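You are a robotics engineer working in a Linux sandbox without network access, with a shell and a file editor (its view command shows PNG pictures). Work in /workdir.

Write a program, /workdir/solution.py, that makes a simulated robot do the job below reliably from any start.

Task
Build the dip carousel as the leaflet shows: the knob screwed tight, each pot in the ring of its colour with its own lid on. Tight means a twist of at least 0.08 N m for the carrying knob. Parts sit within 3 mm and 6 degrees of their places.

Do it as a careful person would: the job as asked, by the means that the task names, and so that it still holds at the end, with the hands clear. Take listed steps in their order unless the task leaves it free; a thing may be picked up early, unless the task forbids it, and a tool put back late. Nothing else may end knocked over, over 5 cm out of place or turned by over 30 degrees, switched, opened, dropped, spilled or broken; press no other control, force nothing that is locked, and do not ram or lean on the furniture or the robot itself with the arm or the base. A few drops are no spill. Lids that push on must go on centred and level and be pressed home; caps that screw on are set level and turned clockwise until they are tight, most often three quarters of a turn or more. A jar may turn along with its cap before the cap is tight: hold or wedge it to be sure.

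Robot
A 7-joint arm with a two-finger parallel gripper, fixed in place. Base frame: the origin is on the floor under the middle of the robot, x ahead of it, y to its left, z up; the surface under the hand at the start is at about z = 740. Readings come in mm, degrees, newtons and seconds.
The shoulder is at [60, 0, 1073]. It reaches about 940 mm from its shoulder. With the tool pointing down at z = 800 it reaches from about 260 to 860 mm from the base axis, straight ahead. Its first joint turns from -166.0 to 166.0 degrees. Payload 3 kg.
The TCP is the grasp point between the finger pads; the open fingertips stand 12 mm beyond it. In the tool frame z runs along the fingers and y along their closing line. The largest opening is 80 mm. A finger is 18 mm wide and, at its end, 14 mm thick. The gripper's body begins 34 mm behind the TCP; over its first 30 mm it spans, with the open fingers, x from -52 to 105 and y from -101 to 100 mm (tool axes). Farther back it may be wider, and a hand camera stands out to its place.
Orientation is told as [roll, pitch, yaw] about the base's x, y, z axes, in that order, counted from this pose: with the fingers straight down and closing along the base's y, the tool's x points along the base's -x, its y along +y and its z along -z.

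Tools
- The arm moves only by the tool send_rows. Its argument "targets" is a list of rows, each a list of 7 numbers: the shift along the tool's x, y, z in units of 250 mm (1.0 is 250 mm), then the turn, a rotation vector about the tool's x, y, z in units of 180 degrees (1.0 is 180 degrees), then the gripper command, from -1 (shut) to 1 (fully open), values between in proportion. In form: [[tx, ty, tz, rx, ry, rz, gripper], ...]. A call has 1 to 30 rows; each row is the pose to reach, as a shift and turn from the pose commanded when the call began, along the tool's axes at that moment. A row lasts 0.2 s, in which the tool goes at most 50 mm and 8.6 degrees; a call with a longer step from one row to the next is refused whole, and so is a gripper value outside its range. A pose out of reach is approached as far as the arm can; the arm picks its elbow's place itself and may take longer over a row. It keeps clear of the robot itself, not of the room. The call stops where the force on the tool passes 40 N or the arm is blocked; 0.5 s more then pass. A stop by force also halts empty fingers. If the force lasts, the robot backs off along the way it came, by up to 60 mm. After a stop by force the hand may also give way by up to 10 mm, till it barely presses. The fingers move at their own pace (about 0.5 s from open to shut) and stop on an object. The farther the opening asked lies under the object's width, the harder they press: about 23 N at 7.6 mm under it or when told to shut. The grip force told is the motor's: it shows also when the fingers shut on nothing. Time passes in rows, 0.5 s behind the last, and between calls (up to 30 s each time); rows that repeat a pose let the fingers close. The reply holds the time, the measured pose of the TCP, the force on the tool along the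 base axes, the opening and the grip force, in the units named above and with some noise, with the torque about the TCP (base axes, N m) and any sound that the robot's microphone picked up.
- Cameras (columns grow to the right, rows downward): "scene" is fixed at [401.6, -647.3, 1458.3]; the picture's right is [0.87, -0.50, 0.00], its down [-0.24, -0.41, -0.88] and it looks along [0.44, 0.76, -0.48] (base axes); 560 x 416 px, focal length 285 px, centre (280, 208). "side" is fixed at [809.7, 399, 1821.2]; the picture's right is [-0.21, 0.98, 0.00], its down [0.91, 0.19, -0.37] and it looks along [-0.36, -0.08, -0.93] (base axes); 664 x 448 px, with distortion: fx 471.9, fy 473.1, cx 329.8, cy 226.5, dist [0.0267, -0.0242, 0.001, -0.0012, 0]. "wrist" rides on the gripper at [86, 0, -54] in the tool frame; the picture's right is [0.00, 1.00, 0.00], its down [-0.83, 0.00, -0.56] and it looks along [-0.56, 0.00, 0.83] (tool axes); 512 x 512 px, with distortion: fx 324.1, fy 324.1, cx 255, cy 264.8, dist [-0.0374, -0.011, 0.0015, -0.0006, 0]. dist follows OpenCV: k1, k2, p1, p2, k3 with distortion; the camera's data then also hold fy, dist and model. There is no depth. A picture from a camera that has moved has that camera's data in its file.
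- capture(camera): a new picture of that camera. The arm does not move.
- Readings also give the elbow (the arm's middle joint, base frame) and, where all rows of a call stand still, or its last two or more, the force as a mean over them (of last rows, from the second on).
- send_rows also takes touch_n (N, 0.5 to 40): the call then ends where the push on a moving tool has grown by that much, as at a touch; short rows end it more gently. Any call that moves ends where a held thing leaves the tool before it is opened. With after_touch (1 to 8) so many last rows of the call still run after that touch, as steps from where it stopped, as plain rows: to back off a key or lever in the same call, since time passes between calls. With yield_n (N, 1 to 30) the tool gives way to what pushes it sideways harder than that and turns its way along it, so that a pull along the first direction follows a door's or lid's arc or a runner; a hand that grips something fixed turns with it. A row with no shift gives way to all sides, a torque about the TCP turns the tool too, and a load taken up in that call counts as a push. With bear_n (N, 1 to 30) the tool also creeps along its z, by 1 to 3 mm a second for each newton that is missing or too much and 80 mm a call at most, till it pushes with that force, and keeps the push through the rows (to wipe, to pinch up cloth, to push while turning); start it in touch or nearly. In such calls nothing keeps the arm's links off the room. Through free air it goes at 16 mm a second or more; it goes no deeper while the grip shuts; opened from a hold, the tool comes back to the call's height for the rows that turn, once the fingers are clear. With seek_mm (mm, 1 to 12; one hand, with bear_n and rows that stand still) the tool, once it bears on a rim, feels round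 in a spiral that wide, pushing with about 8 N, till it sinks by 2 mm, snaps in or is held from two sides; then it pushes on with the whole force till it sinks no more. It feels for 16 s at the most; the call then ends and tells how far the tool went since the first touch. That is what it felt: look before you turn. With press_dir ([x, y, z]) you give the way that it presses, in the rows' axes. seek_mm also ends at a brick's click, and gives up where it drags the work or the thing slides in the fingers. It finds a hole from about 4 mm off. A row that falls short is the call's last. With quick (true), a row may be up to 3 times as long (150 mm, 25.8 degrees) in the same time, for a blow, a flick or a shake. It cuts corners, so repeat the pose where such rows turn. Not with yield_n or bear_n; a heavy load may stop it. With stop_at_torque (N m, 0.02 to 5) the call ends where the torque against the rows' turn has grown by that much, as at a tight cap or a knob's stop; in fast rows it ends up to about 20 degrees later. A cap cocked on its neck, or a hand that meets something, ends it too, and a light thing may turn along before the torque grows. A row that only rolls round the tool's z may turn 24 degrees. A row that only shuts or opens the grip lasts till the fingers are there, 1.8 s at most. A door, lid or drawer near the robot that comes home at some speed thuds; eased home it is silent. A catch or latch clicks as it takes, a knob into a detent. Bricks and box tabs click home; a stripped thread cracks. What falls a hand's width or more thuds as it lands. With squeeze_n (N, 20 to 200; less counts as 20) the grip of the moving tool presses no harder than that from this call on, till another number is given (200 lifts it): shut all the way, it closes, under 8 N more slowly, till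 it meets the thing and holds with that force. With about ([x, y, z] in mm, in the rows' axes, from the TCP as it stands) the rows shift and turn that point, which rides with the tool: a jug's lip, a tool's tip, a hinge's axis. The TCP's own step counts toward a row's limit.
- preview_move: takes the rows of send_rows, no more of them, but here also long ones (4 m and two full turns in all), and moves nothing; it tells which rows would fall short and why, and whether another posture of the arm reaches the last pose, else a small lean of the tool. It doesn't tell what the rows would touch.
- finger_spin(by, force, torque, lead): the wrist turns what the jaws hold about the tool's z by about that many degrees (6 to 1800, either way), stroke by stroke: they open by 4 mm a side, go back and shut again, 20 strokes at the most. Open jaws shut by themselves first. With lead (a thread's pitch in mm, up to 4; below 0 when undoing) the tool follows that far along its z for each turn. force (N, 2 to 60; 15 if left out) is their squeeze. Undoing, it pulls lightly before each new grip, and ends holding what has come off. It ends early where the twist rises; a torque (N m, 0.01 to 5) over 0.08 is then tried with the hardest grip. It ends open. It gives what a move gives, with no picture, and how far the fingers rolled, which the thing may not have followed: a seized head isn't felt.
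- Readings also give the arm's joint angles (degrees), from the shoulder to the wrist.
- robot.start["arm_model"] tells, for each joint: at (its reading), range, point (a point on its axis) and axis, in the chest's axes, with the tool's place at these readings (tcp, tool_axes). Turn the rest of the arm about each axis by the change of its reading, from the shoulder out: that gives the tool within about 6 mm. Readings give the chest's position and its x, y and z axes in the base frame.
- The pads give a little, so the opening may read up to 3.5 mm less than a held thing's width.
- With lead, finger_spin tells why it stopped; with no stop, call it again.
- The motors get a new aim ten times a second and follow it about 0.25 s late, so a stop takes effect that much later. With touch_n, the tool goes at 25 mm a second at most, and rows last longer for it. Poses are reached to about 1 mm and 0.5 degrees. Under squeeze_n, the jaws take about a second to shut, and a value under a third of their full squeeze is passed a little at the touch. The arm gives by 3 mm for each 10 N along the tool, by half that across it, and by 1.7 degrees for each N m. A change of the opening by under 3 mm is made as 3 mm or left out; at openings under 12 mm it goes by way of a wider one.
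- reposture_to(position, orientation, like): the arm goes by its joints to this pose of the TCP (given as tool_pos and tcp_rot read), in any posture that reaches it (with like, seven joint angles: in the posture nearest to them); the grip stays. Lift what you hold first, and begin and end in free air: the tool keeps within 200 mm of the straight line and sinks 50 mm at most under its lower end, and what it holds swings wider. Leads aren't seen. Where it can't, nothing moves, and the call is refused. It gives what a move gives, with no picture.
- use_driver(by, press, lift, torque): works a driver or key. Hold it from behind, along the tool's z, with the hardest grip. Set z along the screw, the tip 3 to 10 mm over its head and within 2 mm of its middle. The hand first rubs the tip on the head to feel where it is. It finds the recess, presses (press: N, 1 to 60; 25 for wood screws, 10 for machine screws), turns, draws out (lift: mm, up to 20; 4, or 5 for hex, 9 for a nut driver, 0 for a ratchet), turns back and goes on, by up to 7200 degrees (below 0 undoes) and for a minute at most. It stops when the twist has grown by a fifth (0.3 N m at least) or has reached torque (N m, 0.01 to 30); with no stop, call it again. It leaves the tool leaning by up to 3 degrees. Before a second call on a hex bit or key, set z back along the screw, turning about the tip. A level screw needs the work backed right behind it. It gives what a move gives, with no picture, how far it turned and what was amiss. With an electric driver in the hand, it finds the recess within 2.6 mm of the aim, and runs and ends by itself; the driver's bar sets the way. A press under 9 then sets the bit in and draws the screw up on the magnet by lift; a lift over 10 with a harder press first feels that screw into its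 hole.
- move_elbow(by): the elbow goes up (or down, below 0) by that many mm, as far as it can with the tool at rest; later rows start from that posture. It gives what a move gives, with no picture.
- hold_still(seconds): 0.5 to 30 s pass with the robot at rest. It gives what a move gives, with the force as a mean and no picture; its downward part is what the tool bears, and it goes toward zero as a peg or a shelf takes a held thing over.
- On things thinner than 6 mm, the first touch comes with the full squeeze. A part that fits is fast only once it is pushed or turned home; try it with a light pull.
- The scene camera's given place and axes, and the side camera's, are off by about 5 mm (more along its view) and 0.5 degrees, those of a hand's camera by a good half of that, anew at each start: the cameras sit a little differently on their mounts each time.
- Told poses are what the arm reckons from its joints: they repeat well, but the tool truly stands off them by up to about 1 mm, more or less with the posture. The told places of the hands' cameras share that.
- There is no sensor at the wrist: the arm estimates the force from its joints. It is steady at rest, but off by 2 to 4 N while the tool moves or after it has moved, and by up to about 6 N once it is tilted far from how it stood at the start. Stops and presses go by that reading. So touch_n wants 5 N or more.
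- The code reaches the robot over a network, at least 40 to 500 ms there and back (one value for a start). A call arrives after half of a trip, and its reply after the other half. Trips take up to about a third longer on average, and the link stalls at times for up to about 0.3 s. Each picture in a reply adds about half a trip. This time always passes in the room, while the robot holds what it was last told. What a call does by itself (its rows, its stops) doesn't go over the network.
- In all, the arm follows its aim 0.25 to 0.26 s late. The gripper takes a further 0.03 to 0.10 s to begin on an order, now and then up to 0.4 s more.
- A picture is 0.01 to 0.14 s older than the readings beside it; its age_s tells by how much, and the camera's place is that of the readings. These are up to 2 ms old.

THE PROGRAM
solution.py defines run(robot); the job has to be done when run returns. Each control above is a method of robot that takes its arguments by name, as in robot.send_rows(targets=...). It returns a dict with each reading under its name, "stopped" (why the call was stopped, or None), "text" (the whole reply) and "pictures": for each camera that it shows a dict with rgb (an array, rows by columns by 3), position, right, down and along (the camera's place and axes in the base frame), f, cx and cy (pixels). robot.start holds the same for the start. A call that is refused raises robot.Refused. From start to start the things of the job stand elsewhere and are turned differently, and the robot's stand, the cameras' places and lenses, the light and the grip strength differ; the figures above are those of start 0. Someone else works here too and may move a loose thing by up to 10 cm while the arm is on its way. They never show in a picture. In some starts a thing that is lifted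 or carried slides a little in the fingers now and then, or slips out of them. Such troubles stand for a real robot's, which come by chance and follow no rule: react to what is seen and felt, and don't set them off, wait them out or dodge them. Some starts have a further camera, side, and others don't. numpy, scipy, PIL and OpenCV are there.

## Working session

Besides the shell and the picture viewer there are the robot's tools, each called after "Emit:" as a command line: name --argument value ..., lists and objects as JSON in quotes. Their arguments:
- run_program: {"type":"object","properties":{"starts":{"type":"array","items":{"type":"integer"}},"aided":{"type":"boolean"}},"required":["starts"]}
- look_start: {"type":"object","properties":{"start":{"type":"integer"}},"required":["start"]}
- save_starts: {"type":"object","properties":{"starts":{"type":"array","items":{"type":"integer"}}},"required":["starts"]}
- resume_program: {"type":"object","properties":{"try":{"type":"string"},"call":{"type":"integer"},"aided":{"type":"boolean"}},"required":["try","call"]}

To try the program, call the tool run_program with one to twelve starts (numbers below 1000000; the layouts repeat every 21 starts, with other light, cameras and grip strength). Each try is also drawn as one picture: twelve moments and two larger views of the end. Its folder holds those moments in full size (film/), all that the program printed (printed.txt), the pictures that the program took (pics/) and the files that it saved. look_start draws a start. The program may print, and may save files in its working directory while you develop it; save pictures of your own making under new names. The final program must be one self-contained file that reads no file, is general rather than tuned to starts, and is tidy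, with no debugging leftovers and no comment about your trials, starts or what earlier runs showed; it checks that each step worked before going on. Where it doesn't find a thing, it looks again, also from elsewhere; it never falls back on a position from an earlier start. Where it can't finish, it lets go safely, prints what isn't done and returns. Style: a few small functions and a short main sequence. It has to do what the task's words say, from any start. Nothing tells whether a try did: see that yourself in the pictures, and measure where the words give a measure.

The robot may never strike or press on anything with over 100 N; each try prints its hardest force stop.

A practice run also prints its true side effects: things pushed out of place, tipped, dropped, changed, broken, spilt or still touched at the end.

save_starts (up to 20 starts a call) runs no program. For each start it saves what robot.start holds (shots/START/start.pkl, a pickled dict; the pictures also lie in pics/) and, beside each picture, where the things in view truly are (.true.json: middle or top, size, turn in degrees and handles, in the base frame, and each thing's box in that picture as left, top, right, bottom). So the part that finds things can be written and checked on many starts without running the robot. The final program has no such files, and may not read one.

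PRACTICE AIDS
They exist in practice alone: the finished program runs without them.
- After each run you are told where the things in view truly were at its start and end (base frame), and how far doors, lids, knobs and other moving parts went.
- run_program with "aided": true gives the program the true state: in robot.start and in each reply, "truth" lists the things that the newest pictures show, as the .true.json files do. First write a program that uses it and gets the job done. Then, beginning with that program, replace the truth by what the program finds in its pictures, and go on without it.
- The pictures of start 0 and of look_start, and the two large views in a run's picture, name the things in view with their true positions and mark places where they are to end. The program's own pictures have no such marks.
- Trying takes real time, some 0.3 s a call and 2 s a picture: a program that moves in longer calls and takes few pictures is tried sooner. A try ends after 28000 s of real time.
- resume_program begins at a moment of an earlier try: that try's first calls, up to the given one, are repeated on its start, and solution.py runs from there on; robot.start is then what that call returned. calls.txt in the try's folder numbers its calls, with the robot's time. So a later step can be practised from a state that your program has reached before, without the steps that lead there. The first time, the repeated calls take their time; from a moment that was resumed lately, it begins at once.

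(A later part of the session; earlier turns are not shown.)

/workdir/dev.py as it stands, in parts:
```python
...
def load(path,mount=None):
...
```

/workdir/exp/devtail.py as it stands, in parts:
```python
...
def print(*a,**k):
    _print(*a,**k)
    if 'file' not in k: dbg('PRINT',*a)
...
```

```bash
cd /workdir && cat src/50_room.py src/55_plan.py; cat exp/devtail.py; cat sh2.py; cat t33.py; cat mkdrop.sh; cat build.sh
```

```text
# ---------------------------------------------------------------- room to move

SILL = 70.0   # how far things may jut out from the wall, above what the views take in


def large_patches(mask, width, area):
    labels, _ = ndimage.label(ndimage.binary_opening(mask, np.ones((width, width))))
    return (np.bincount(labels.ravel())[labels] > area) & (labels > 0)


def bare(view, table_colour):
    """Where a view shows nothing but the table."""
    shade = np.log(cv2.GaussianBlur(view.rgb, (0, 0), 1.2) + 8) - table_colour
    bright = shade.mean(2)
    plain = ((np.linalg.norm(chroma(shade), axis=2) < 0.045) & (bright > -0.7) & (bright < 0.5)
             & (np.hypot(*np.gradient(bright)) < 0.03) & (view.valid > 0))
    return 255 * ndimage.binary_dilation(large_patches(plain, 5, 2500)).astype(np.uint8)


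def before_wall(places, table, ahead):
    """How far the places lie in front of the wall: the line ahead along which the bare table ends most fully."""
    near = places[ndimage.binary_erosion(table, np.ones((3, 3))) & (np.linalg.norm(places, axis=2) < 700)]
    normals, bounds = [heading(ahead + angle)[:2] for angle in range(-45, 45)], np.arange(0, 720, 8)
    counts = np.array([np.histogram(near @ normal, bounds)[0] for normal in normals])
    drops = counts[:, :-3] - 2 * counts[:, 3:]
    normal, bound = np.unravel_index(drops.argmax(), drops.shape)
    return bounds[bound + 4] - places @ normals[normal]


class Clutter:
    """What stands on the table besides the parts: the space that no view shows to be empty."""

    def __init__(self, views, parts, foot):
        self.grid = grid = Grid.around(foot.pos, 760, 8.0)
        table_colour = np.median(colours_at(views, np.r_[circle(110), circle(135)] + foot.pos), 0)
        levels = np.arange(TABLE, LOOKOUT - 50, grid.cell)
        empty = np.zeros((len(levels), *grid.size), bool)
        for view in views:
            mask = bare(view, table_colour)
            empty |= np.array([view.onto(mask, grid, z) > 200 for z in levels])
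        heights = ndimage.grey_opening(np.cumprod(~empty, 0).sum(0), 2) * self.past_edge(empty[0])
        places = grid.corner + grid.cell * np.indices(grid.size).T
        for x, y, radius, _, top in columns_of(parts):
            gap = np.linalg.norm(places - [x, y], axis=2) - radius
            heights[(gap < 12) | ((gap < 60) & (TABLE + grid.cell * heights < top + 12))] = 0
        self.heights = heights
        layers = np.arange(len(levels) + 14)[:, None, None]
        wall = before_wall(places - foot.pos[:2], empty[0], azimuth(foot.pos))
        solid = (layers < heights) | (wall < np.minimum(grid.cell * layers / 2, SILL))
        self.distances = ndimage.distance_transform_edt(~solid) - ndimage.distance_transform_edt(solid)

    def past_edge(self, table):
        """The cells that lie beyond the table's near edge, as seen from the robot."""
        table = ndimage.binary_erosion(large_patches(table, 4, 2500))
        robot = ((SHOULDER[:2] - self.grid.corner) / self.grid.cell)[::-1]
        return np.any([ndimage.affine_transform(table, [share, share], robot * (1 - share), order=0)
                       for share in np.linspace(0.3, 1, 50)], 0)

    def clearance(self, points):
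        cells = np.moveaxis(points - self.grid.point(0, 0, TABLE), -1, 0)[::-1] / self.grid.cell
        return self.grid.cell * ndimage.map_coordinates(self.distances, cells, order=1, mode="nearest")


BODY_BOXES = [((-20, -101, -60), (20, 101, -34)), ((-31, -101, -105), (31, 101, -60)),
              ((-52, -16, -82), (-28, 16, -45)), ((-45, -45, -160), (45, 45, -105)),
              ((-92, -32, -160), (-45, 32, -105))]
CAMERA_OUTLINE = [(30, -85), (76, -62), (96, -47), (110, -67), (90, -83), (30, -100)]
BODY = np.concatenate([box_points(low, high, 12) for low, high in BODY_BOXES] +
                      [np.linspace((a[0], y, a[1]), (b[0], y, b[1]), 6) for y in (-13, 0, 13)
                       for a, b in zip(CAMERA_OUTLINE, CAMERA_OUTLINE[1:])])
BALL = unit(box_points((-1, -1, -1), (1, 1, 1), 0.9))
SLACK = 7.0   # between an open finger and the part
FIRST_TURN = 60   # by which the knob is turned onto the thread before it is let go
YAWS = range(0, 360, 10)
TILTS = range(-55, 65, 5)
SLIDES, SHORTS = (0, 5, -5, 13, -13, 26, -26), (0, 4, 8)   # makeshift grips, for parts that lie cramped or far off


@lru_cache(maxsize=64)
def finger_points(opening):
    return np.concatenate([box_points(low, high, 7) for low, high in finger_boxes(opening)])


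def endwise(load):
    """Whether a part, given in the tool's frame, has its ends towards the fingers."""
    return abs(load.axis[1]) > 0.7


def girth(load):
    """How far apart the fingers are when they hold the part."""
    drums, height = load.shape.drums, -load.pos @ load.axis
    return load.shape.height if endwise(load) else 2 * (drums[-1] if height > drums[-1][1] else drums[0])[0]


def opening_for(load):
    return min(girth(load) + 2 * SLACK, 80.0)


def distance(aside, above):
    """The distance from a cylinder, given the distances from its side and from its end."""
    return np.where((aside > 0) & (above > 0), np.hypot(aside, above), np.maximum(aside, above))


def gaps(points, columns):
    """For each column, its distance from the nearest of the points."""
    aside = np.linalg.norm(points[:, None, :2] - columns[:, :2], axis=2) - columns[:, 2]
    return distance(aside, points[:, 2:] - columns[:, 4]).min(0)


def body_gap(pose, load):
    """How far the gripper's body keeps from the table and from the part that it holds."""
    x, y, z = ((BODY - load.pos) @ load.frame).T
    own = [distance(np.hypot(x, y) - r, np.maximum(z - high, low - z)).min() for r, low, high in load.shape.drums]
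    return min((BODY @ pose.axes[2]).min() + pose.pos[2] - TABLE, *own)


def tilt_cost(tilt):
    return 0.5 * min(abs(tilt), 10) + 0.003 * tilt**2 if abs(tilt) < 66 else np.inf


@dataclass
class Room:
    """Rates poses of the hand among the clutter and the parts' columns. It shuns poses in which a step failed."""
    clutter: Clutter
    columns: np.ndarray
    snags: list

    def snags_near(self, pose):
        return sum(np.linalg.norm((snag.pos - pose.pos)[:2]) < 50 and pose.pos[2] < snag.pos[2] + 30
                   and abs(wrap(snag.yaw - pose.yaw)) < 35 for snag in self.snags)

    def margins(self, pose, opening, load=None):
        """How far the hand, with its wrist and its load, keeps from each part and from the clutter."""
        wrist, forearm, *_ = pose.posture()
        points = [np.r_[BODY, finger_points(opening), 60 * BALL - WRIST_BACK * UP] @ pose.axes.T + pose.pos,
                  wrist + 65 * BALL, wrist - 100 * forearm + 60 * BALL]
        if load is not None:
            for x, y, radius, bottom, _ in load.carried(pose.pos, pose.axes).columns():
                points += [circle(share * radius, bottom)[::3] + [x, y, 0] for share in (1, 0.7, 0.35)]
        points = np.concatenate(points)
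        near = np.linalg.norm(self.columns[:, :2] - pose.pos[:2], axis=1) < 260 + self.columns[:, 2]
        return gaps(points, self.columns[near]), self.clutter.clearance(points).min()

    def cost(self, pose, part):
        """How awkward it is to hold the part, where it is, in that pose; infinite where that can't be done."""
        load = pose.holding(part)
        own = body_gap(pose, load)
        cost = tilt_cost(pose.tilt) + max(8 - own, 0)**2 / 4 + 15 * self.snags_near(pose)
        for _, _, stretch, joint6, joint7 in (pose.posture(), pose.raised(70).posture()):
            if own < 3 or not (SHORTEST < stretch < LONGEST and 5 < joint6 < 165 and abs(joint7 + 45) < 152):
                return np.inf
            cost += max(stretch - LONGEST + 12, 0) / 4 + max(20 - joint6, 0) / 4 + abs(joint7 + 45) / 150
        parts, clutter = self.margins(pose, opening_for(load))
        if (parts < 1).any() or clutter < -30:
            return np.inf
        return cost + (np.maximum(14 - parts, 0)**2).sum() / 10 + max(20 - clutter, 0)**2 / 25

    def spot_cost(self, spot, radius):
        """How cramped or far off a place on the table is for a part of that radius."""
        free = min(*(np.linalg.norm(self.columns[:, :2] - spot[:2], axis=1) - self.columns[:, 2]),
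                   self.clutter.clearance(at_height(spot, TABLE)[None])[0]) - radius
        return max(90 - free, 0)**2 / 150 + 100 * max(8 - free, 0) + abs(radius_of(spot) - 580) / 40

    def route(self, start, goal, opening, load=None):
        """Waypoints to the goal, in an arc or round a corner. A load is carried no higher than it has to be."""
        inner, outer = sorted((start, goal), key=lambda pose: radius_of(pose.pos))
        corner = replace(outer, pos=polar(radius_of(inner.pos), azimuth(outer.pos), outer.pos[2])).unwound()
        levels = np.arange(min(start.pos[2], goal.pos[2]), LOOKOUT + 70, 15)
        ways = []
        for poses in ([start, *sweep(start, goal)], [start, *sweep(start, corner), *sweep(corner, goal)]):
            needed = [next((z for z in levels if self.free(pose.at(z).within_reach(), opening, load, (start, goal))),
                           levels[-1]) for pose in poses]
            needed[0], needed[-1] = max(needed[0], start.pos[2]), max(needed[-1], goal.pos[2])
            needed = ndimage.maximum_filter1d(needed, 2 * len(poses) if load is None else 3, mode="nearest")
            heights = np.minimum(np.maximum.accumulate(needed), np.maximum.accumulate(needed[::-1])[::-1])
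            ways.append([pose.at(z).within_reach() for pose, z in zip(poses, heights)])
        return min(ways, key=lambda way: max(pose.pos[2] for pose in way) + len(way)) + [goal]

    def free(self, pose, opening, load=None, ends=()):
        parts, clutter = self.margins(pose, opening, load)
        least = min([15] + [self.margins(end, opening)[1] - 3 for end in ends
                            if np.linalg.norm((end.pos - pose.pos)[:2]) < 60])
        return clutter > least and (parts > 10).all() and not self.snags_near(pose)


def cheapest(options):
    return min(options, key=lambda option: option[0])


def tip_depth(tilt):
    """How far the fingertips reach below the grasp point."""
    return 12 * np.cos(np.radians(tilt)) + 9.5 * abs(np.sin(np.radians(tilt)))


def upright_tilt(load):
    """The tilt of the tool that brings a part, given in the tool's frame, upright."""
    return np.degrees(np.arctan2(load.axis[0], -load.axis[2]))


def grasp_pose(part, yaw, tilt, slide=0, short=0):
    """The pose that takes the part, with the fingertips clear of what lies under them; or one aside or short of it."""
    load, (base, *others) = Pose(part.pos, yaw, tilt).holding(part), part.shape.drums
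    height = part.shape.height / 2 if endwise(load) else part.shape.stances[part.stance]
    if part.stance == 0 and others and base[0] > others[0][0]:
        height = max(height, base[2] + tip_depth(upright_tilt(load)) + 2)
    pos = part.pos + part.axis * height
    pos = at_height(pos, max(pos[2], max(part.bottom, TABLE) + tip_depth(tilt) + 2))
    return Pose(pos + slide * heading(yaw) - short * tool_axes(yaw, tilt)[:, 2], yaw, tilt)


def pinched(load):
    """Whether the pads cover enough of the part's axis."""
    x, _, z = (load.pos + np.arange(0.5, load.shape.height)[:, None] * load.axis).T
    return ((np.abs(x) < 6) & (-9 < z) & (z < 12)).sum() >= 5


def best_grasp(room, part, onward):
    """The cost and the pose of the best grasp; onward(load) is the cost of what follows it."""
    if 8 < part.lean < 172:
        choices = bearing_of(part.axis) + np.arange(0, 360, 90 if abs(part.lean - 90) < 15 else 180)[:, None]
    else:
        choices = [YAWS]
    best = np.inf, None
    for slide, short, tilt, yaws in product(SLIDES, SHORTS, sorted(TILTS, key=abs), choices):
        makeshift = 100 * (slide != 0) + abs(slide) + 5 * short
        if makeshift + tilt_cost(tilt) < best[0]:
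            poses = [grasp_pose(part, yaw, tilt, slide, short) for yaw in yaws]
            if not makeshift or pinched(poses[0].holding(part)):
                cost, pose = cheapest((makeshift + room.cost(pose, part), pose) for pose in poses)
                if cost < best[0]:
                    best = cheapest([best, (cost + onward(pose.holding(part)), pose)])
    return best


def seating_pose(load, place, yaw):
    """The pose that brings the load upright to that place."""
    pose = Pose(place, yaw, upright_tilt(load))
    return replace(pose, pos=place - pose.axes @ load.pos)


def release_height(seat, load):
    """Where the load is let go: on its seat, or as far down the rod as the palm allows."""
    return max(seat.pos[2], ROD_TOP - 29 + load.pos @ load.axis) if seat.kind in STACK else seat.pos[2]


def best_seating(room, load, seat):
    """The cost and the yaw of the best way to bring the load to its seat. The knob needs room to be turned."""
    if endwise(load) or tilt_cost(upright_tilt(load)) == np.inf:
        return np.inf, None
    seat = replace(seat, pos=at_height(seat.pos, release_height(seat, load)))
    costs = np.array([room.cost(seating_pose(load, seat.pos, yaw), seat) for yaw in YAWS])
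    if seat.kind == "knob":
        costs = np.max([np.roll(costs, step) for step in range(FIRST_TURN // YAWS.step + 1)], 0)
    return costs.min(), YAWS[costs.argmin()]


def on_table(load, spot, yaw, tilt):
    """The pose that brings the load onto that spot of the table, and the part as it then lies."""
    axes = tool_axes(yaw, tilt)
    part = load.carried(np.zeros(3), axes).resting(spot, TABLE)
    return Pose(part.pos - axes @ load.pos, yaw, tilt), part


def parking_tilts(load):
    """Costs and tilts for putting the load on the table, the best first: it should end in a handy stance."""
    exact = [wrap(upright_tilt(load) + side * lean) for lean in load.shape.stances for side in (1, -1)]
    options = [(np.inf, 0)]
    for tilt in {*TILTS, *exact}:
        pose, part = on_table(load, SHOULDER, 0, tilt)
        if body_gap(pose, load) > 5 and pose.pos[2] - tip_depth(tilt) > TABLE:
            rest = part.settled()
            cost = 300 if rest is None else abs(part.lean - rest.lean) + rest.lean * ((rest.kind, rest.stance) not in STANCES)
            options.append((cost + tilt_cost(tilt), tilt))
    return sorted(options)


def best_parking(room, load, spots):
    """The pose that puts the load on one of the spots so that it is easy to take again, and the part as it then lies."""
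    best = np.inf, None, None
    spots = sorted(((room.spot_cost(spot, load.shape.radius), spot) for spot in spots), key=lambda pair: pair[0])[:10]
    for (stance_cost, tilt), (spot_cost, spot), yaw in product(parking_tilts(load), spots, YAWS[::2]):
        cost = stance_cost + spot_cost
        if cost < best[0]:
            pose, part = on_table(load, spot, yaw, tilt)
            cost += room.cost(pose, part) - tilt_cost(tilt)
            if cost < best[0] and part.shape.steady < part.lean < 170:
                cost += min(60, *(room.cost(grasp_pose(part, bearing_of(part.axis), steep), part) for steep in (35, 45)))
            best = cheapest([best, (cost, pose, part)])
    return best[1:]




# ---- dev only
import pickle, traceback, time as _time
NAMES={'marble carousel foot':'foot','bearing ring':'bearing','carousel turntable':'turntable','spacer tube':'spacer','garnish dish':'dish','carrying knob':'knob'}
for _c in COLOURS: NAMES[_c+' dip pot']=_c+' pot'; NAMES[_c+' pot lid']=_c+' lid'
_S={'T':{}, 'shots':[], 'n':0, 't':0}
def _fmt(a):
    if isinstance(a,(float,np.floating)): return f'{a:.2f}'
    if isinstance(a,np.ndarray) and a.ndim==0: return f'{float(a):.2f}'
    if isinstance(a,(list,tuple,np.ndarray)): return '['+' '.join(_fmt(x) for x in a)+']'
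    return str(a)[:400]
def dbg(*a):
    with open('log.txt','a') as f: print(f"#{_S['n']} p{len(_S['shots'])} t{_S['t']:.0f}",' '.join(_fmt(x) for x in a),file=f)
_print=print
def print(*a,**k):
    _print(*a,**k)
    if 'file' not in k: dbg('PRINT',*a)
def truth_of(n):
    t=_S['T'].get(n); return '' if t is None else f"T{[int(x) for x in t['centre']]} y{t['yaw']:.0f} t{t['tilt']}"
def truth_gap(p):
    t=_S['T'].get(p.name); return '' if t is None else p.centre-t['centre']
def dbg_load(job,still,moved):
    o=job.load; a=job.arm; l=moved.seen_from(a.pos,a.axes); t=_S['T'].get(o.name)
    dbg('   load',o.name,'still',still.support,'moved',moved.support,l.centre-o.centre,np.degrees(np.arctan2(l.axis[0],-l.axis[2])-np.arctan2(o.axis[0],-o.axis[2])),*(['TRUE',(np.array(t['centre'])-a.pos)@a.axes-o.centre,t['tilt']] if t else []))
    _S['shots'][-1].update(load=(o.kind,o.colour,o.pos.copy(),o.frame.copy()))
def dbg_scene(job,name):
    import sys
    if not isinstance(sys.exc_info()[1],Setback): dbg('PRINT EXC',traceback.format_exc()[-400:])
    dbg('   state',job.arm.pos,job.arm.width,job.arm.reply['joint angles'],truth_of(name))
class _Rec:
    def __init__(s,r): s.r=r; s.start=r.start; s.Refused=r.Refused; s.last=r.start; s.keep(r.start)
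    def keep(s,rep):
        for t in rep.get('truth') or []: _S['T'][NAMES.get(t['name'],t['name'])]=t
        if 'tool_pos' in rep: s.last=rep; _S['t']=rep['time']
    def __getattr__(s,n):
        f=getattr(s.r,n)
        def g(**k):
            rep=f(**k); _S['n']+=1; s.keep(rep)
            if n=='capture':
                d=dict(rep['pictures'][k['camera']]); d['rgb']=cv2.imencode('.png',d['rgb'])[1]
                d.update(p=np.array(s.last['tool_pos']),R=turn('xyz',s.last['tcp_rot'])@TOOL_DOWN,width=s.last['width'],truth=rep.get('truth'),n=_S['n']); _S['shots'].append(d)
            elif rep.get('stopped') and 'as much as was asked' not in rep['stopped']: dbg('STOP',n,rep['stopped'],rep.get('tool_pos'),rep.get('width'))
            for l in rep['text'].split('\n'):
                if 'sound' in l or 'heard' in l: dbg('SOUND',l)
            return rep
        return g
_run=run
def run(robot):
    try: _run(_Rec(robot))
    except Exception: print(traceback.format_exc()[-700:])
    pickle.dump(_S['shots'],open('shots.pkl','wb'))
    dbg('cpu',_time.process_time())
def dbg_found(job,name,found):
    for p in sorted(found,key=lambda p:-p.evidence)[:4]: dbg('   found',name,p.centre,'lean',p.lean,'sup',p.support,'ev',p.evidence,stranger(job,p),truth_of(name))
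from show import *
def part_session(run,idx):
    import re
    S=pickle.load(open(f'runs/{run}/shots.pkl','rb')); pickle.dump([S[i-1] for i in [1,2,3,4,5,6,*idx]],open('/tmp/s.pkl','wb'))
    l=[l for l in open(f'runs/{run}/log.txt') if ' calib ' in l][-1]; a=[np.array(x.split(),float) for x in re.findall(r'\[([^\]]*)\]',l)]
    V,T,cam=load('/tmp/s.pkl'); cam.mount[:]=np.r_[a[1],np.radians(a[2])]; cam.place=a[3]; cam.axes=Rotation.from_rotvec(a[4],degrees=True).as_matrix()
    V,T,cam=load('/tmp/s.pkl',cam); foot=Part('foot',a[0]); cam.white=np.median(colours_at(V[:6],foot.pos+circle(50,26)),0)
    return V[6:],T,cam,foot
if __name__=='__main__':
    ims=[]
    for spec in sys.argv[1:]:
        run,idx=spec.split(':'); idx=list(map(int,idx.split(',')))
        for i,v in zip(idx,part_session(run,idx)[0]):
            im=overlay(v,[]); cv2.putText(im,f'{run} {i}',(5,20),0,.7,(0,255,255),2); ims.append(im)
    sheet(ims,4)
from sh2 import *
def case(run,idx,name,true,seated,first=range(7,24)):
    W,T,cam,foot=part_session(run,[*first,*idx]); V=W[-len(idx):]; F=W[:-len(idx)]
    known=[foot]+[Part(k,at_height(foot.pos,TABLE+SEAT_HEIGHTS[k])) for k in seated]
    B=columns_of(known)
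    t=time.time(); seen=tumbled(V,Grid.around(np.array(true)+[20,20,0],130+part_named(name).shape.radius,2.0),name,B); print('t',time.time()-t)
    for p in seen[:4]: print(' seen',p.centre.round(1),round(p.lean),round(p.support,2),round(p.merit),'first',round(rated(F,p).support,2),round(rated(F,p).merit))
    best=[]
    for lean in (77,90):
      for a in range(0,360,20):
        g=replace(part_named(name),frame=turn('yz',[lean,a])).resting(np.array(true),TABLE)
        best.append(fit(V,g,(5,5,3,10,10,15),(7,5,3,2),B))
    p=clearest(best); print(' true fit',p.centre.round(1),round(p.lean),round(bearing_of(p.axis)),round(p.support,2),round(p.merit),'tint',tint_of(V,p,B),painted(V,p,B) is not None,[round(rated([v],p,B).support,2) for v in V])
    return [overlay(v,[p],1,B) for v in V]
if __name__=='__main__':
    ims=case('024_start84',[101,102,103],'spacer',[504,377,752],['bearing','turntable'])
    ims+=case('024_start83',[157,158,159],'knob',[617,415,755],['bearing','turntable','spacer','dish'])
    sheet(ims,3)
#!/bin/bash
# mkdrop.sh seed lo hi [names...]
cd /workdir; ./build.sh dev >/dev/null
s=$1; lo=$2; hi=$3; shift 3
echo "SEED=$s; DROPS={n:($lo,$hi) for n in ORDER if any(k in n for k in '''${*:-a e i o}'''.split())}" >> solution.py
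cat exp/drops.py >> solution.py
#!/bin/bash
# ./build.sh dev | final
cd /workdir
if [ "$1" = final ]; then cat src/*.py | grep -v '#dbg$' > solution.py; else cat src/*.py exp/devtail.py > solution.py; fi
python -c "import ast;ast.parse(open('/workdir/solution.py').read())" && wc -l solution.py
```

```bash
cd /workdir; ls; ls runs | tail -20; df -h . | tail -1
```

```text
build.sh
common.py
dev.py
ed.py
exp
geo.py
geo1.py
mkdrop.sh
mont.py
par.pkl
pics
runs
sh2.py
shots
show.py
solution.py
src
src_ctx5_a
start0
summ.py
t1.py
t10.py
t11.py
t12.py
t13.py
t14.py
t15.py
t16.py
t17.py
t18.py
t19.py
t2.py
t20.py
t21.py
t22.py
t23.py
t24.py
t25.py
t26.py
t27.py
t28.py
t29.py
t3.py
t30.py
t31.py
t32.py
t33.py
t34.py
t35.py
t36.py
t37.py
t4.py
t5.py
t6.py
t7.py
t8.py
t9.py
v
021_start73
021_start74
021_start75
022_start65
022_start75
022_start76
022_start77
022_start78
022_start79
022_start80
022_start81
022_start82
022_start83
023_start83
024_start79
024_start83
024_start84
025_start79
025_start83
025_start84
/dev/vda        252G  6.5G   75G   8% /
```

```bash
cd /workdir && ./build.sh dev && grep -n "purple" runs/025_start84/log.txt | cut -c1-260 | tail -50; cat show.py
```

```text
1665 solution.py
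618:#1823 p550 t4419 down purple lid [3.60 0] yaw-az 124.48 tilt 19.80 above end 6.20 [2.00 4.40 3.90] q [-0.40 38.60 31.60 103.30 -55.00 44.00 -84.60] [33.59 -98.81] T[668, 290, 849] y-109 t2
619:#1825 p550 t4422 down purple lid [-3.60 0] yaw-az 124.98 tilt 19.80 above end 5.30 [1.20 3.20 3.50] q [-0.50 39.20 31.30 102.40 -55.30 43.90 -86.00] [33.71 -99.61] T[675, 287, 848] y-108 t1
620:#1827 p550 t4424 down purple lid [0 1.80] yaw-az 124.81 tilt 19.80 above end 5.90 [3.50 1.00 4.70] q [-0.20 38.60 31.10 103.20 -55.30 43.70 -85.00] [33.47 -99.19] T[671, 287, 849] y-108 t1
621:#1829 p550 t4427 down purple lid [0 -1.80] yaw-az 124.64 tilt 19.80 above end 5.80 [2.20 2.30 1.30] q [-0.10 38.80 31.10 102.90 -54.90 43.70 -85.30] [33.82 -99.24] T[671, 290, 848] y-108 t1
622:#1831 p550 t4429 down purple lid [5.40 0] yaw-az 124.35 tilt 19.80 above end 6.00 [1.90 2.80 4.70] q [0.30 38.40 31.00 103.40 -54.90 43.80 -84.80] [33.56 -98.61] T[668, 291, 849] y-108 t1
623:#1833 p550 t4432 down purple lid [-5.40 0] yaw-az 125.10 tilt 19.80 above end 5.50 [1.70 3.40 4.50] q [-0.10 39.00 30.70 102.50 -54.80 43.60 -85.90] [33.74 -99.81] T[676, 286, 848] y-108 t1
624:#1833 p550 t4432 PRINT the purple lid does not go in
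629:#1843 p552 t4458 costs purple lid 101.83 False
630:#1843 p552 t4458 pick purple lid yaw-az 59.52 tilt -20 r 581.62
631:#1846 p553 t4486 confirm purple lid 0.59 [-0.67 1.07 0.00] [-0.55 0.73 -0.30]
633:#1853 p554 t4500    load purple lid still 0.47 moved 0.49 [-0.28 -0.04 -0.52] 0.07 TRUE [1.34 0.54 -0.50] 0
634:#1855 p554 t4503 down purple lid [0 0] yaw-az 4.66 tilt -20.00 above end 6.40 [0.50 2.20 5.00] q [11.60 32.90 12.80 113.00 -15.50 15.30 5.80] [14.67 -9.21] T[671, 289, 849] y141 t0
635:#1857 p554 t4506 down purple lid [1.80 0] yaw-az 4.64 tilt -20.00 above end 6.00 [2.00 1.80 5.50] q [11.30 33.00 13.20 113.00 -15.40 15.20 5.20] [14.85 -9.15] T[671, 289, 849] y142 t0
636:#1859 p554 t4508 down purple lid [-1.80 0] yaw-az 4.67 tilt -20.00 above end 6.50 [1.00 2.40 3.10] q [11.80 32.50 12.60 113.80 -15.50 14.50 6.00] [14.48 -9.27] T[668, 288, 849] y141 t0
637:#1861 p554 t4511 down purple lid [3.60 0] yaw-az 4.63 tilt -20.00 above end 6.30 [1.80 3.60 3.20] q [11.50 33.40 13.10 112.10 -15.20 16.20 5.20] [15.04 -9.10] T[673, 291, 849] y141 t1
638:#1863 p554 t4513 down purple lid [-3.60 0] yaw-az 4.68 tilt -20.00 above end 6.40 [3.80 1.70 3.30] q [11.40 32.50 13.00 113.70 -15.30 15.20 5.30] [14.29 -9.32] T[667, 287, 849] y141 t1
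639:#1865 p554 t4516 down purple lid [0 1.80] yaw-az 4.51 tilt -20.00 above end 6.30 [1.70 2.90 4.70] q [11.80 32.90 12.90 113.10 -15.30 15.30 5.50] [14.64 -8.91] T[669, 290, 849] y141 t1
640:#1867 p554 t4518 down purple lid [0 -1.80] yaw-az 4.81 tilt -20.00 above end 6.10 [1.20 3.70 3.40] q [11.30 32.80 13.00 113.30 -15.20 15.00 5.00] [14.70 -9.50] T[670, 287, 849] y141 t1
641:#1869 p554 t4521 down purple lid [5.40 0] yaw-az 4.62 tilt -20.00 above end 5.90 [0.60 2.10 4.00] q [12.00 33.60 12.70 111.90 -15.30 15.80 5.40] [15.23 -9.04] T[674, 292, 848] y141 t1
642:#1871 p554 t4524 down purple lid [-5.40 0] yaw-az 4.69 tilt -20.00 above end 6.20 [3.00 2.10 6.40] q [11.60 32.10 12.70 114.60 -15.30 14.30 5.40] [14.11 -9.38] T[665, 286, 849] y141 t1
643:#1871 p554 t4524 PRINT the purple lid does not go in
650:#1883 p556 t4550 costs purple lid 102.50 False
651:#1883 p556 t4550 pick purple lid yaw-az 65.19 tilt -20 r 572.43
652:#1886 p557 t4582 confirm purple lid 0.59 [-0.50 -0.19 0.00] [-0.10 0.85 -0.30]
654:#1893 p558 t4595    load purple lid still 0.35 moved 0.38 [-0.03 -0.06 -0.72] -0.19 TRUE [1.48 0.14 -0.65] 1
655:#1895 p558 t4599 down purple lid [0 0] yaw-az -45.42 tilt -20.10 above end 6.30 [2.60 1.70 4.80] q [51.10 35.90 -25.40 109.10 -2.80 24.80 54.30] [28.72 71.03] T[670, 291, 849] y81 t1
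656:#1897 p558 t4601 down purple lid [1.80 0] yaw-az -45.31 tilt -20.10 above end 5.90 [1.40 2.70 5.00] q [50.40 35.90 -24.90 109.00 -2.60 24.80 53.40] [28.78 70.81] T[671, 290, 848] y81 t1
657:#1899 p558 t4604 down purple lid [-1.80 0] yaw-az -45.53 tilt -20.10 above end 6.10 [2.80 3.50 3.40] q [51.10 35.80 -25.30 109.20 -2.90 25.10 54.40] [28.66 71.24] T[668, 291, 849] y81 t1
658:#1901 p558 t4606 down purple lid [3.60 0] yaw-az -45.21 tilt -20.10 above end 6.10 [2.80 2.50 6.00] q [50.60 36.10 -25.10 108.70 -2.80 25.00 54.00] [28.84 70.59] T[672, 289, 849] y81 t1
659:#1903 p558 t4609 down purple lid [-3.60 0] yaw-az -45.64 tilt -20.10 above end 6.10 [0.80 2.30 3.60] q [51.40 35.60 -25.40 109.70 -3.10 24.80 54.80] [28.60 71.46] T[666, 292, 849] y81 t1
660:#1905 p558 t4611 down purple lid [0 1.80] yaw-az -45.53 tilt -20.10 above end 5.70 [2.10 0.80 4.30] q [50.60 35.90 -24.70 108.80 -2.80 25.10 53.90] [28.88 71.05] T[669, 293, 848] y81 t1
661:#1907 p558 t4614 down purple lid [0 -1.80] yaw-az -45.31 tilt -20.10 above end 6.20 [0.30 1.40 4.80] q [50.90 35.70 -25.20 109.50 -3.30 24.50 54.20] [28.55 71.01] T[669, 290, 849] y81 t1
662:#1909 p558 t4616 down purple lid [5.40 0] yaw-az -45.10 tilt -20.10 above end 5.80 [0.40 2.90 4.00] q [49.90 36.20 -24.60 108.60 -2.60 24.70 53.80] [28.90 70.38] T[674, 289, 848] y81 t1
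663:#1911 p558 t4619 down purple lid [-5.40 0] yaw-az -45.75 tilt -20.10 above end 6.00 [3.00 1.10 5.30] q [51.20 35.50 -25.10 109.70 -3.40 24.90 54.60] [28.54 71.68] T[665, 293, 849] y81 t1
664:#1911 p558 t4619 PRINT the purple lid does not go in
669:#1921 p560 t4644 costs purple lid 110.32 False
670:#1921 p560 t4644 pick purple lid yaw-az 65.03 tilt 25 r 573.14
671:#1924 p561 t4670 confirm purple lid 0.62 [-2.10 -1.51 0.00] [0.31 0.53 -0.30]
673:#1932 p562 t4688    load purple lid still 0.56 moved 0.59 [0.38 -0.11 -0.80] 0.25 TRUE [0.30 0.10 -0.20] 1
675:#1934 p562 t4692 down purple lid [0 0] yaw-az -175.52 tilt 24.90 above end 6.00 [2.40 2.00 6.00] q [-17.20 42.30 41.50 110.60 -63.50 20.80 -141.90] [7.52 -189.82] T[672, 292, 849] y-59 t1
676:#1936 p562 t4694 down purple lid [1.80 0] yaw-az -175.51 tilt 24.90 above end 6.31 [-0.10 2.00 3.40] q [-17.30 41.80 41.30 111.40 -63.90 19.80 -141.30] [7.34 -189.71] T[669, 291, 849] y-59 t1
677:#1938 p562 t4697 down purple lid [-1.80 0] yaw-az -175.53 tilt 24.90 above end 5.81 [2.60 1.20 4.00] q [-17.00 42.50 41.30 110.40 -63.50 20.30 -142.10] [7.70 -189.91] T[674, 293, 848] y-59 t1
678:#1940 p562 t4699 down purple lid [3.60 0] yaw-az -175.50 tilt 24.90 above end 5.90 [1.70 0.70 3.60] q [-17.20 41.60 41.20 111.50 -63.60 19.80 -141.50] [7.16 -189.58] T[668, 291, 849] y-59 t1
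679:#1942 p562 t4702 down purple lid [-3.60 0] yaw-az -175.55 tilt 24.90 above end 5.20 [0.70 0.70 5.80] q [-17.00 42.80 41.40 110.00 -62.80 20.70 -142.80] [7.88 -189.99] T[674, 293, 848] y-59 t2
680:#1944 p562 t4704 down purple lid [0 1.80] yaw-az -175.37 tilt 24.90 above end 5.90 [1.70 3.30 5.00] q [-17.00 42.10 41.10 110.70 -63.20 20.40 -142.30] [7.56 -190.17] T[672, 291, 848] y-59 t1
681:#1946 p562 t4707 down purple lid [0 -1.80] yaw-az -175.67 tilt 24.90 above end 5.80 [1.60 3.30 4.30] q [-17.00 42.10 41.30 111.00 -62.90 20.20 -142.30] [7.48 -189.47] T[670, 294, 848] y-58 t2
682:#1948 p562 t4709 down purple lid [5.40 0] yaw-az -175.49 tilt 24.90 above end 5.81 [0.00 2.40 4.70] q [-17.00 41.20 40.60 111.90 -63.60 19.30 -141.00] [6.98 -189.43] T[667, 290, 848] y-59 t1
683:#1950 p562 t4712 down purple lid [-5.40 0] yaw-az -175.56 tilt 24.90 above end 5.10 [3.60 0.90 3.80] q [-16.40 42.60 40.80 109.90 -63.00 20.40 -142.60] [8.06 -190.05] T[675, 295, 848] y-58 t1
684:#1950 p562 t4712 PRINT the purple lid does not go in
689:#1961 p564 t4741 PRINT Not done: purple lid.
from dev import *
import sys
def session(run):
    V,T,cam=load(f'runs/{run}/shots.pkl')
    import re
    l=[l for l in open(f'runs/{run}/log.txt') if ' calib ' in l][-1]; a=[np.array(x.split(),float) for x in re.findall(r'\[([^\]]*)\]',l)]
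    cam.mount[:]=np.r_[a[1],np.radians(a[2])]; cam.place=a[3]; cam.axes=Rotation.from_rotvec(a[4],degrees=True).as_matrix()
    V,T,cam=load(f'runs/{run}/shots.pkl',cam); foot=Part('foot',a[0]); cam.white=np.median(colours_at(V[:6],foot.pos+circle(50,26)),0)
    return V,T,cam,foot
def held(v):
    k,c,p,a=v.raw['load']; return Part(k,p.copy(),a.copy(),c).carried(v.raw['p'],v.raw['R'])
def sheet(ims,n=4,name='v/m.png'):
    ims=list(ims)
    while len(ims)%n: ims.append(ims[0]*0)
    cv2.imwrite(name,np.vstack([np.hstack(ims[i:i+n]) for i in range(0,len(ims),n)]))
if __name__=='__main__':
    V,T,cam,foot=session(sys.argv[1]); ims=[]
    for i in sys.argv[2:]:
        v=V[int(i)-1]; im=overlay(v,[held(v)] if 'load' in v.raw else [],1); cv2.putText(im,i,(5,20),0,.7,(0,255,255),2); ims.append(im)
    sheet(ims,min(4,len(ims)))
```

```bash
cd /workdir && python sh2.py 025_start84:359,360,361,362,363,364,365,367
```

```text
(no output)
```

View /workdir/v/m.png

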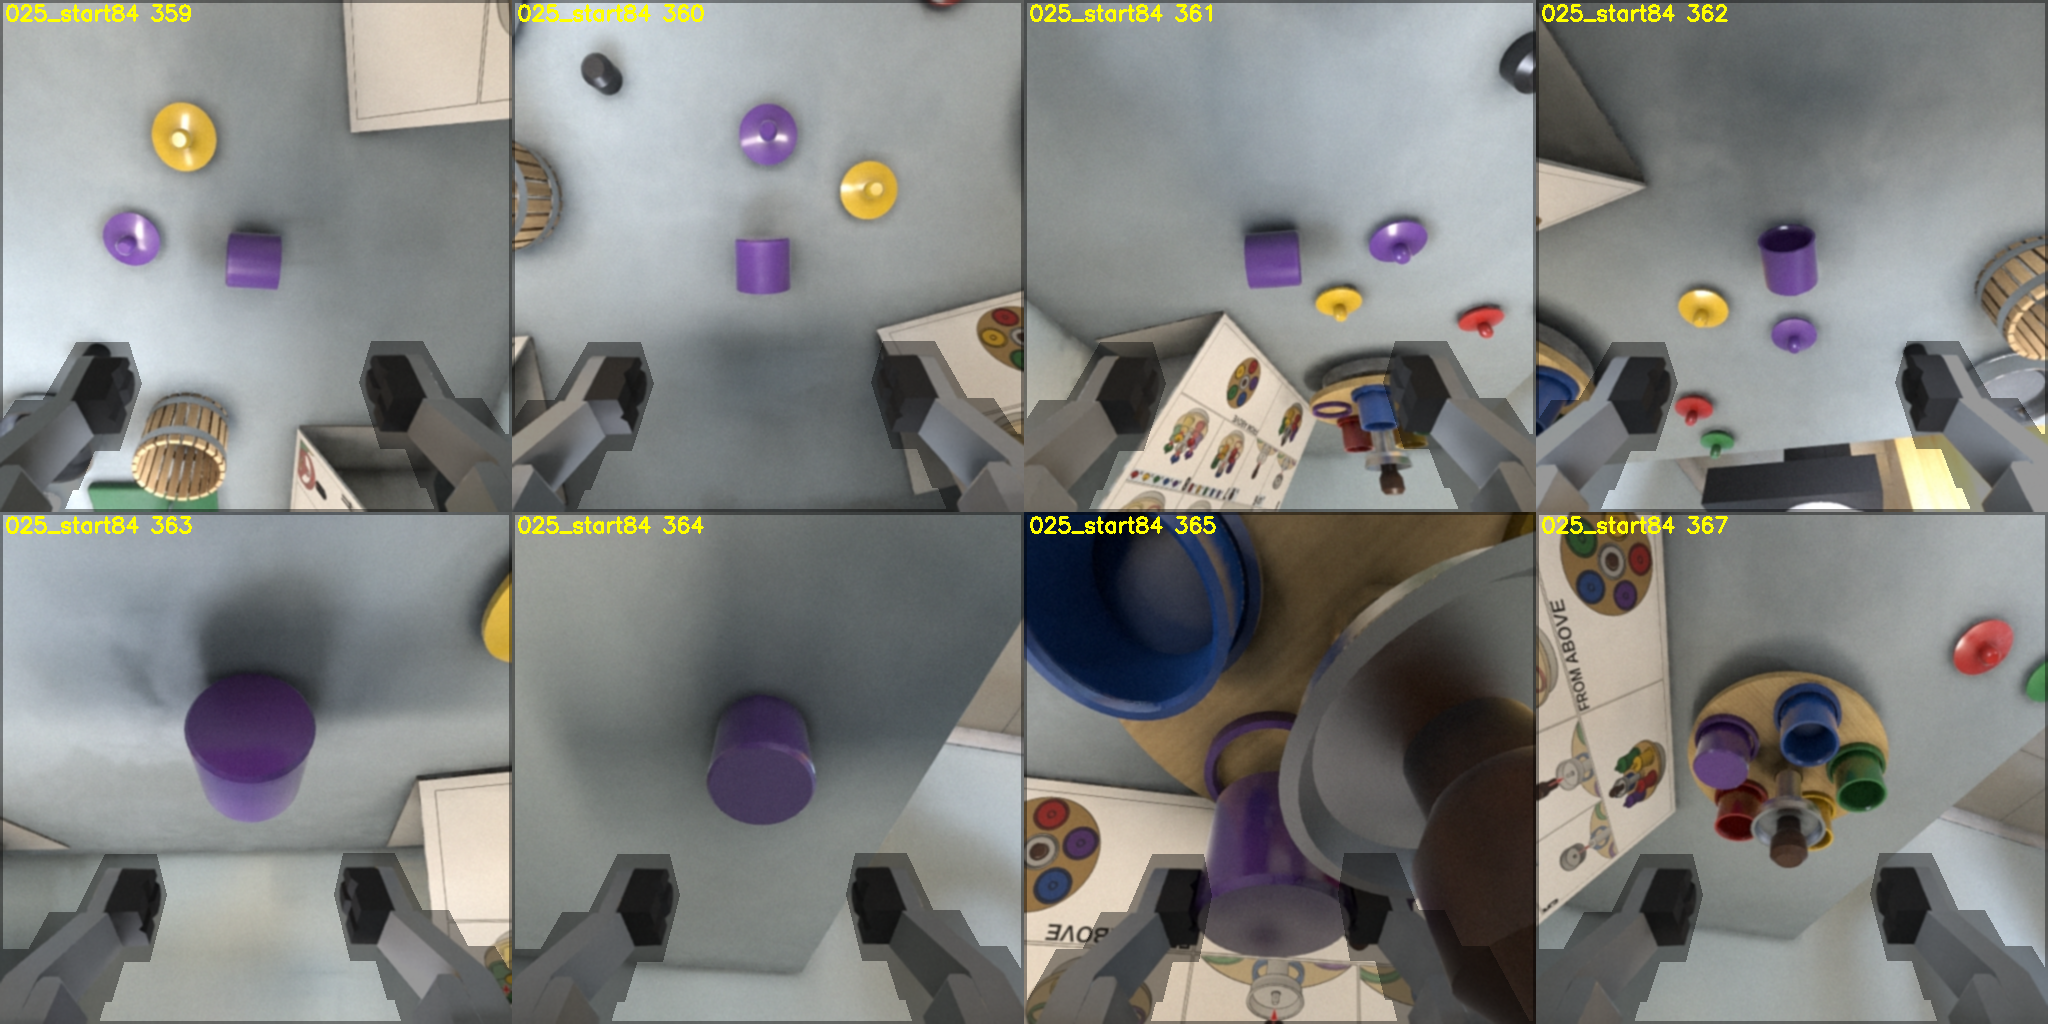

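```bash
cd /workdir && cat dev.py | head -60; grep -n "purple pot" runs/025_start84/log.txt | cut -c1-230 | head -30; python - <<'E'
import pickle
S=pickle.load(open('runs/025_start84/shots.pkl','rb'))
for i in (359,362,363,364,367):
    print(i,[t for t in S[i-1]['truth'] if 'purple dip' in t['name']])
E
ls runs/*/shots.pkl | wc -l; du -sh runs
```

```text
import pickle,glob,numpy as np,cv2,time,types
src=''.join(open(f).read() for f in sorted(glob.glob('/workdir/src/*.py')))
exec(src,globals())
def dbg(*a): pass
NAMES={'marble carousel foot':'foot','bearing ring':'bearing','carousel turntable':'turntable','spacer tube':'spacer','garnish dish':'dish','carrying knob':'knob'}
for c in COLOURS: NAMES[c+' dip pot']=c+' pot'; NAMES[c+' pot lid']=c+' lid'
def load(path,mount=None):
    S=pickle.load(open(path,'rb')); ns=lambda s:types.SimpleNamespace(pos=s['p'],axes=s['R'],width=s['width']); mount=Camera(S[0],ns(S[0])) if mount is None else mount
    for s in S:
        if s['rgb'].ndim<3: s['rgb']=cv2.imdecode(s['rgb'],1)
    V=[View(s,types.SimpleNamespace(pos=s['p'],axes=s['R'],width=s['width']),mount) for s in S]
    T={}
    for v,s in zip(V,S):
        v.tag=s.get('tag'); v.raw=s
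        for t in s.get('truth') or []: T[NAMES.get(t['name'],t['name'])]=t
    return V,T,mount
def tpart(n,t):
    return replace(part_named(n),frame=turn('yz',[t['tilt'],t['yaw']+180])).resting(np.array(t['centre']),TABLE)
def overlay(v,parts,z=1,blockers=NO_COLUMNS):
    im=cv2.resize((v.rgb[:,:,::-1]*(.6+.4*v.valid[...,None])).astype(np.uint8),None,fx=z,fy=z,interpolation=cv2.INTER_CUBIC)
    for p in parts:
        P=outline(p,v.eye)[0]; P=P[~hidden(P,v.eye,blockers)]
        for q in (v.project(P)+.5)*z-.5:
            if abs(q).max()<5000: cv2.circle(im,tuple(np.round(q*8).astype(int)),6,(255,0,255),-1,cv2.LINE_AA,3)
    return im

def prep(f):
    V,T,cam=load(f)
    foot=tpart('foot',T['foot'])
    foot=fit(V[10:],foot,(10,10,5,0,0,0),(12,8,6,4,3,2,2),calibrate=True)
    cam.white=np.median(colours_at(V,circle(50,26)+foot.pos),0)
    return V,T,cam,foot
4:#49 p23 t75 survey turntable:0.76*449 dish:0.61*441 green pot:0.58*411 yellow pot:0.68*355 blue lid:0.59*349 yellow lid:0.65*338 red lid:0.59*255 bearing:0.73*252 red pot:0.60*240 purple pot:0.56*213 purple lid:0.59*206 knob:0.4
13:#102 p44 t181 survey turntable:0.72*551 dish:0.62*454 yellow lid:0.72*355 yellow pot:0.68*331 red pot:0.63*304 bearing:0.67*268 blue lid:0.61*253 red lid:0.67*243 green pot:0.55*228 purple lid:0.61*211 blue pot:0.59*181 purple 
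35:#187 p73 t387 survey red pot:0.63*337 yellow lid:0.67*325 yellow pot:0.67*313 blue pot:0.60*235 purple pot:0.56*214 green pot:0.54*214 purple lid:0.62*212 red lid:0.62*182 green lid:0.58*156 spacer:0.57*137 knob:0.44*87/90 turn
58:#269 p102 t590 survey dish:0.65*441 yellow pot:0.68*345 yellow lid:0.71*329 green pot:0.57*269 blue lid:0.59*254 red pot:0.60*227 purple pot:0.57*214 red lid:0.62*203 purple lid:0.59*200 blue pot:0.56*167 green lid:0.57*145 spa
80:#350 p131 t769 survey dish:0.61*436 yellow pot:0.68*336 yellow lid:0.70*323 red pot:0.63*312 blue lid:0.60*251 green pot:0.57*246 red lid:0.65*225 purple lid:0.61*206 blue pot:0.61*194 purple pot:0.57*169 green lid:0.56*161 kno
104:#432 p160 t957 survey red pot:0.62*319 yellow lid:0.66*314 yellow pot:0.67*307 green pot:0.56*235 blue pot:0.60*233 blue lid:0.62*229 purple pot:0.56*220 purple lid:0.61*206 red lid:0.63*190 green lid:0.58*157 knob:0.38*45/90 
120:#491 p185 t1089 survey yellow pot:0.69*361 yellow lid:0.71*335 green pot:0.60*299 blue lid:0.60*269 red lid:0.65*231 purple lid:0.62*221 red pot:0.59*218 purple pot:0.56*210 blue pot:0.56*166 green lid:0.57*145 knob:0.37*56/90
139:#559 p211 t1240 survey yellow lid:0.72*351 yellow pot:0.67*316 red pot:0.62*295 green pot:0.56*239 blue lid:0.58*228 purple lid:0.63*226 red lid:0.64*218 blue pot:0.60*183 purple pot:0.57*165 green lid:0.54*145 knob:0.37*51/90
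176:#666 p242 t1649 survey yellow lid:0.68*339 yellow pot:0.69*330 red pot:0.59*325 green pot:0.59*263 blue pot:0.60*238 blue lid:0.62*224 purple lid:0.63*222 purple pot:0.56*219 red lid:0.65*210 green lid:0.59*169 missing set()
198:#751 p271 t1873 survey yellow pot:0.66*346 yellow lid:0.70*323 green pot:0.59*289 blue lid:0.61*274 purple pot:0.57*220 purple lid:0.59*203 red lid:0.59*184 blue pot:0.52*142 green lid:0.56*141 missing set()
220:#831 p300 t2058 survey yellow lid:0.74*370 blue lid:0.60*244 green pot:0.57*243 red lid:0.67*242 purple lid:0.61*208 purple pot:0.57*168 green lid:0.56*165 blue pot:0.56*154 missing set()
244:#911 p329 t2232 survey yellow lid:0.65*304 blue lid:0.63*234 purple pot:0.55*212 purple lid:0.59*192 red lid:0.62*188 blue pot:0.55*177 green lid:0.56*147 missing set()
271:#943 p337 t2330 costs purple pot 106.46 False
272:#943 p337 t2330 pick purple pot yaw-az 54.02 tilt -5 r 551.08
273:#945 p338 t2357 confirm purple pot 0.69 [0.72 0.32 0.00] [0.37 -0.22 0.00]
275:#950 p338 t2366 DROP purple pot [56.17 -284.74 82.40]
276:#950 p338 t2366 PRINT test drop purple pot
279:#957 p340 t2381 inspect purple pot 0.19 [0.17 -0.22 1.81] 0.83 T[702, -50, 764] y86 t90
280:#994 p358 t2434 survey yellow lid:0.71*335 blue lid:0.62*283 red lid:0.65*235 purple lid:0.60*211 green lid:0.59*162 missing {'purple pot'}
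281:#1003 p362 t2466    found purple pot [701.66 -49.39 763.14] lean 89.80 sup 0.62 ev 233.27 False T[702, -50, 764] y86 t90
282:#1003 p362 t2466    found purple pot [701.65 -49.39 763.15] lean 89.80 sup 0.62 ev 233.09 False T[702, -50, 764] y86 t90
283:#1003 p362 t2466    found purple pot [701.66 -49.39 763.14] lean 89.80 sup 0.62 ev 233.07 False T[702, -50, 764] y86 t90
284:#1003 p362 t2466    found purple pot [701.66 -49.39 763.15] lean 89.81 sup 0.62 ev 232.99 False T[702, -50, 764] y86 t90
285:#1003 p362 t2466 costs purple pot inf True
286:#1003 p362 t2466 pick purple pot yaw-az 0.82 tilt -30 r 631.56
287:#1006 p363 t2498 confirm purple pot 0.43 [3.86 -0.60 0.00] [3.51 0.01 0.00]
290:#1016 p363 t2521 costs purple pot 106.38 False
291:#1016 p363 t2521 pick purple pot yaw-az 43.93 tilt -5 r 675.62
292:#1018 p364 t2548 confirm purple pot 0.39 [0.66 -0.94 0.00] [-0.23 -1.36 0.00]
294:#1025 p365 t2563    load purple pot still 0.19 moved 0.38 [-0.83 -0.01 -0.93] -1.60 TRUE [-1.84 0.35 -0.23] 180
359 [{'name': 'purple dip pot', 'centre': [702.0, -50.0, 764.0], 'size': [48.0, 48.0, 44.0], 'yaw': 86.0, 'tilt': 90, 'foot_top_z': [738.0, 790.0]}]
362 [{'name': 'purple dip pot', 'centre': [702.0, -50.0, 764.0], 'size': [48.0, 48.0, 44.0], 'yaw': 86.0, 'tilt': 90, 'foot_top_z': [738.0, 790.0]}]
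363 [{'name': 'purple dip pot', 'centre': [702.0, -50.0, 764.0], 'size': [48.0, 48.0, 44.0], 'yaw': 86.0, 'tilt': 90, 'foot_top_z': [738.0, 790.0]}]
364 [{'name': 'purple dip pot', 'centre': [438.0, 561.0, 762.0], 'size': [48.0, 48.0, 44.0], 'yaw': -134.0, 'tilt': 180, 'foot_top_z': [740.0, 784.0]}]
367 [{'name': 'purple dip pot', 'centre': [670.0, 279.0, 812.0], 'size': [48.0, 48.0, 44.0], 'yaw': 146.0, 'tilt': 180, 'foot_top_z': [790.0, 834.0]}]
50
4.9G	runs
```

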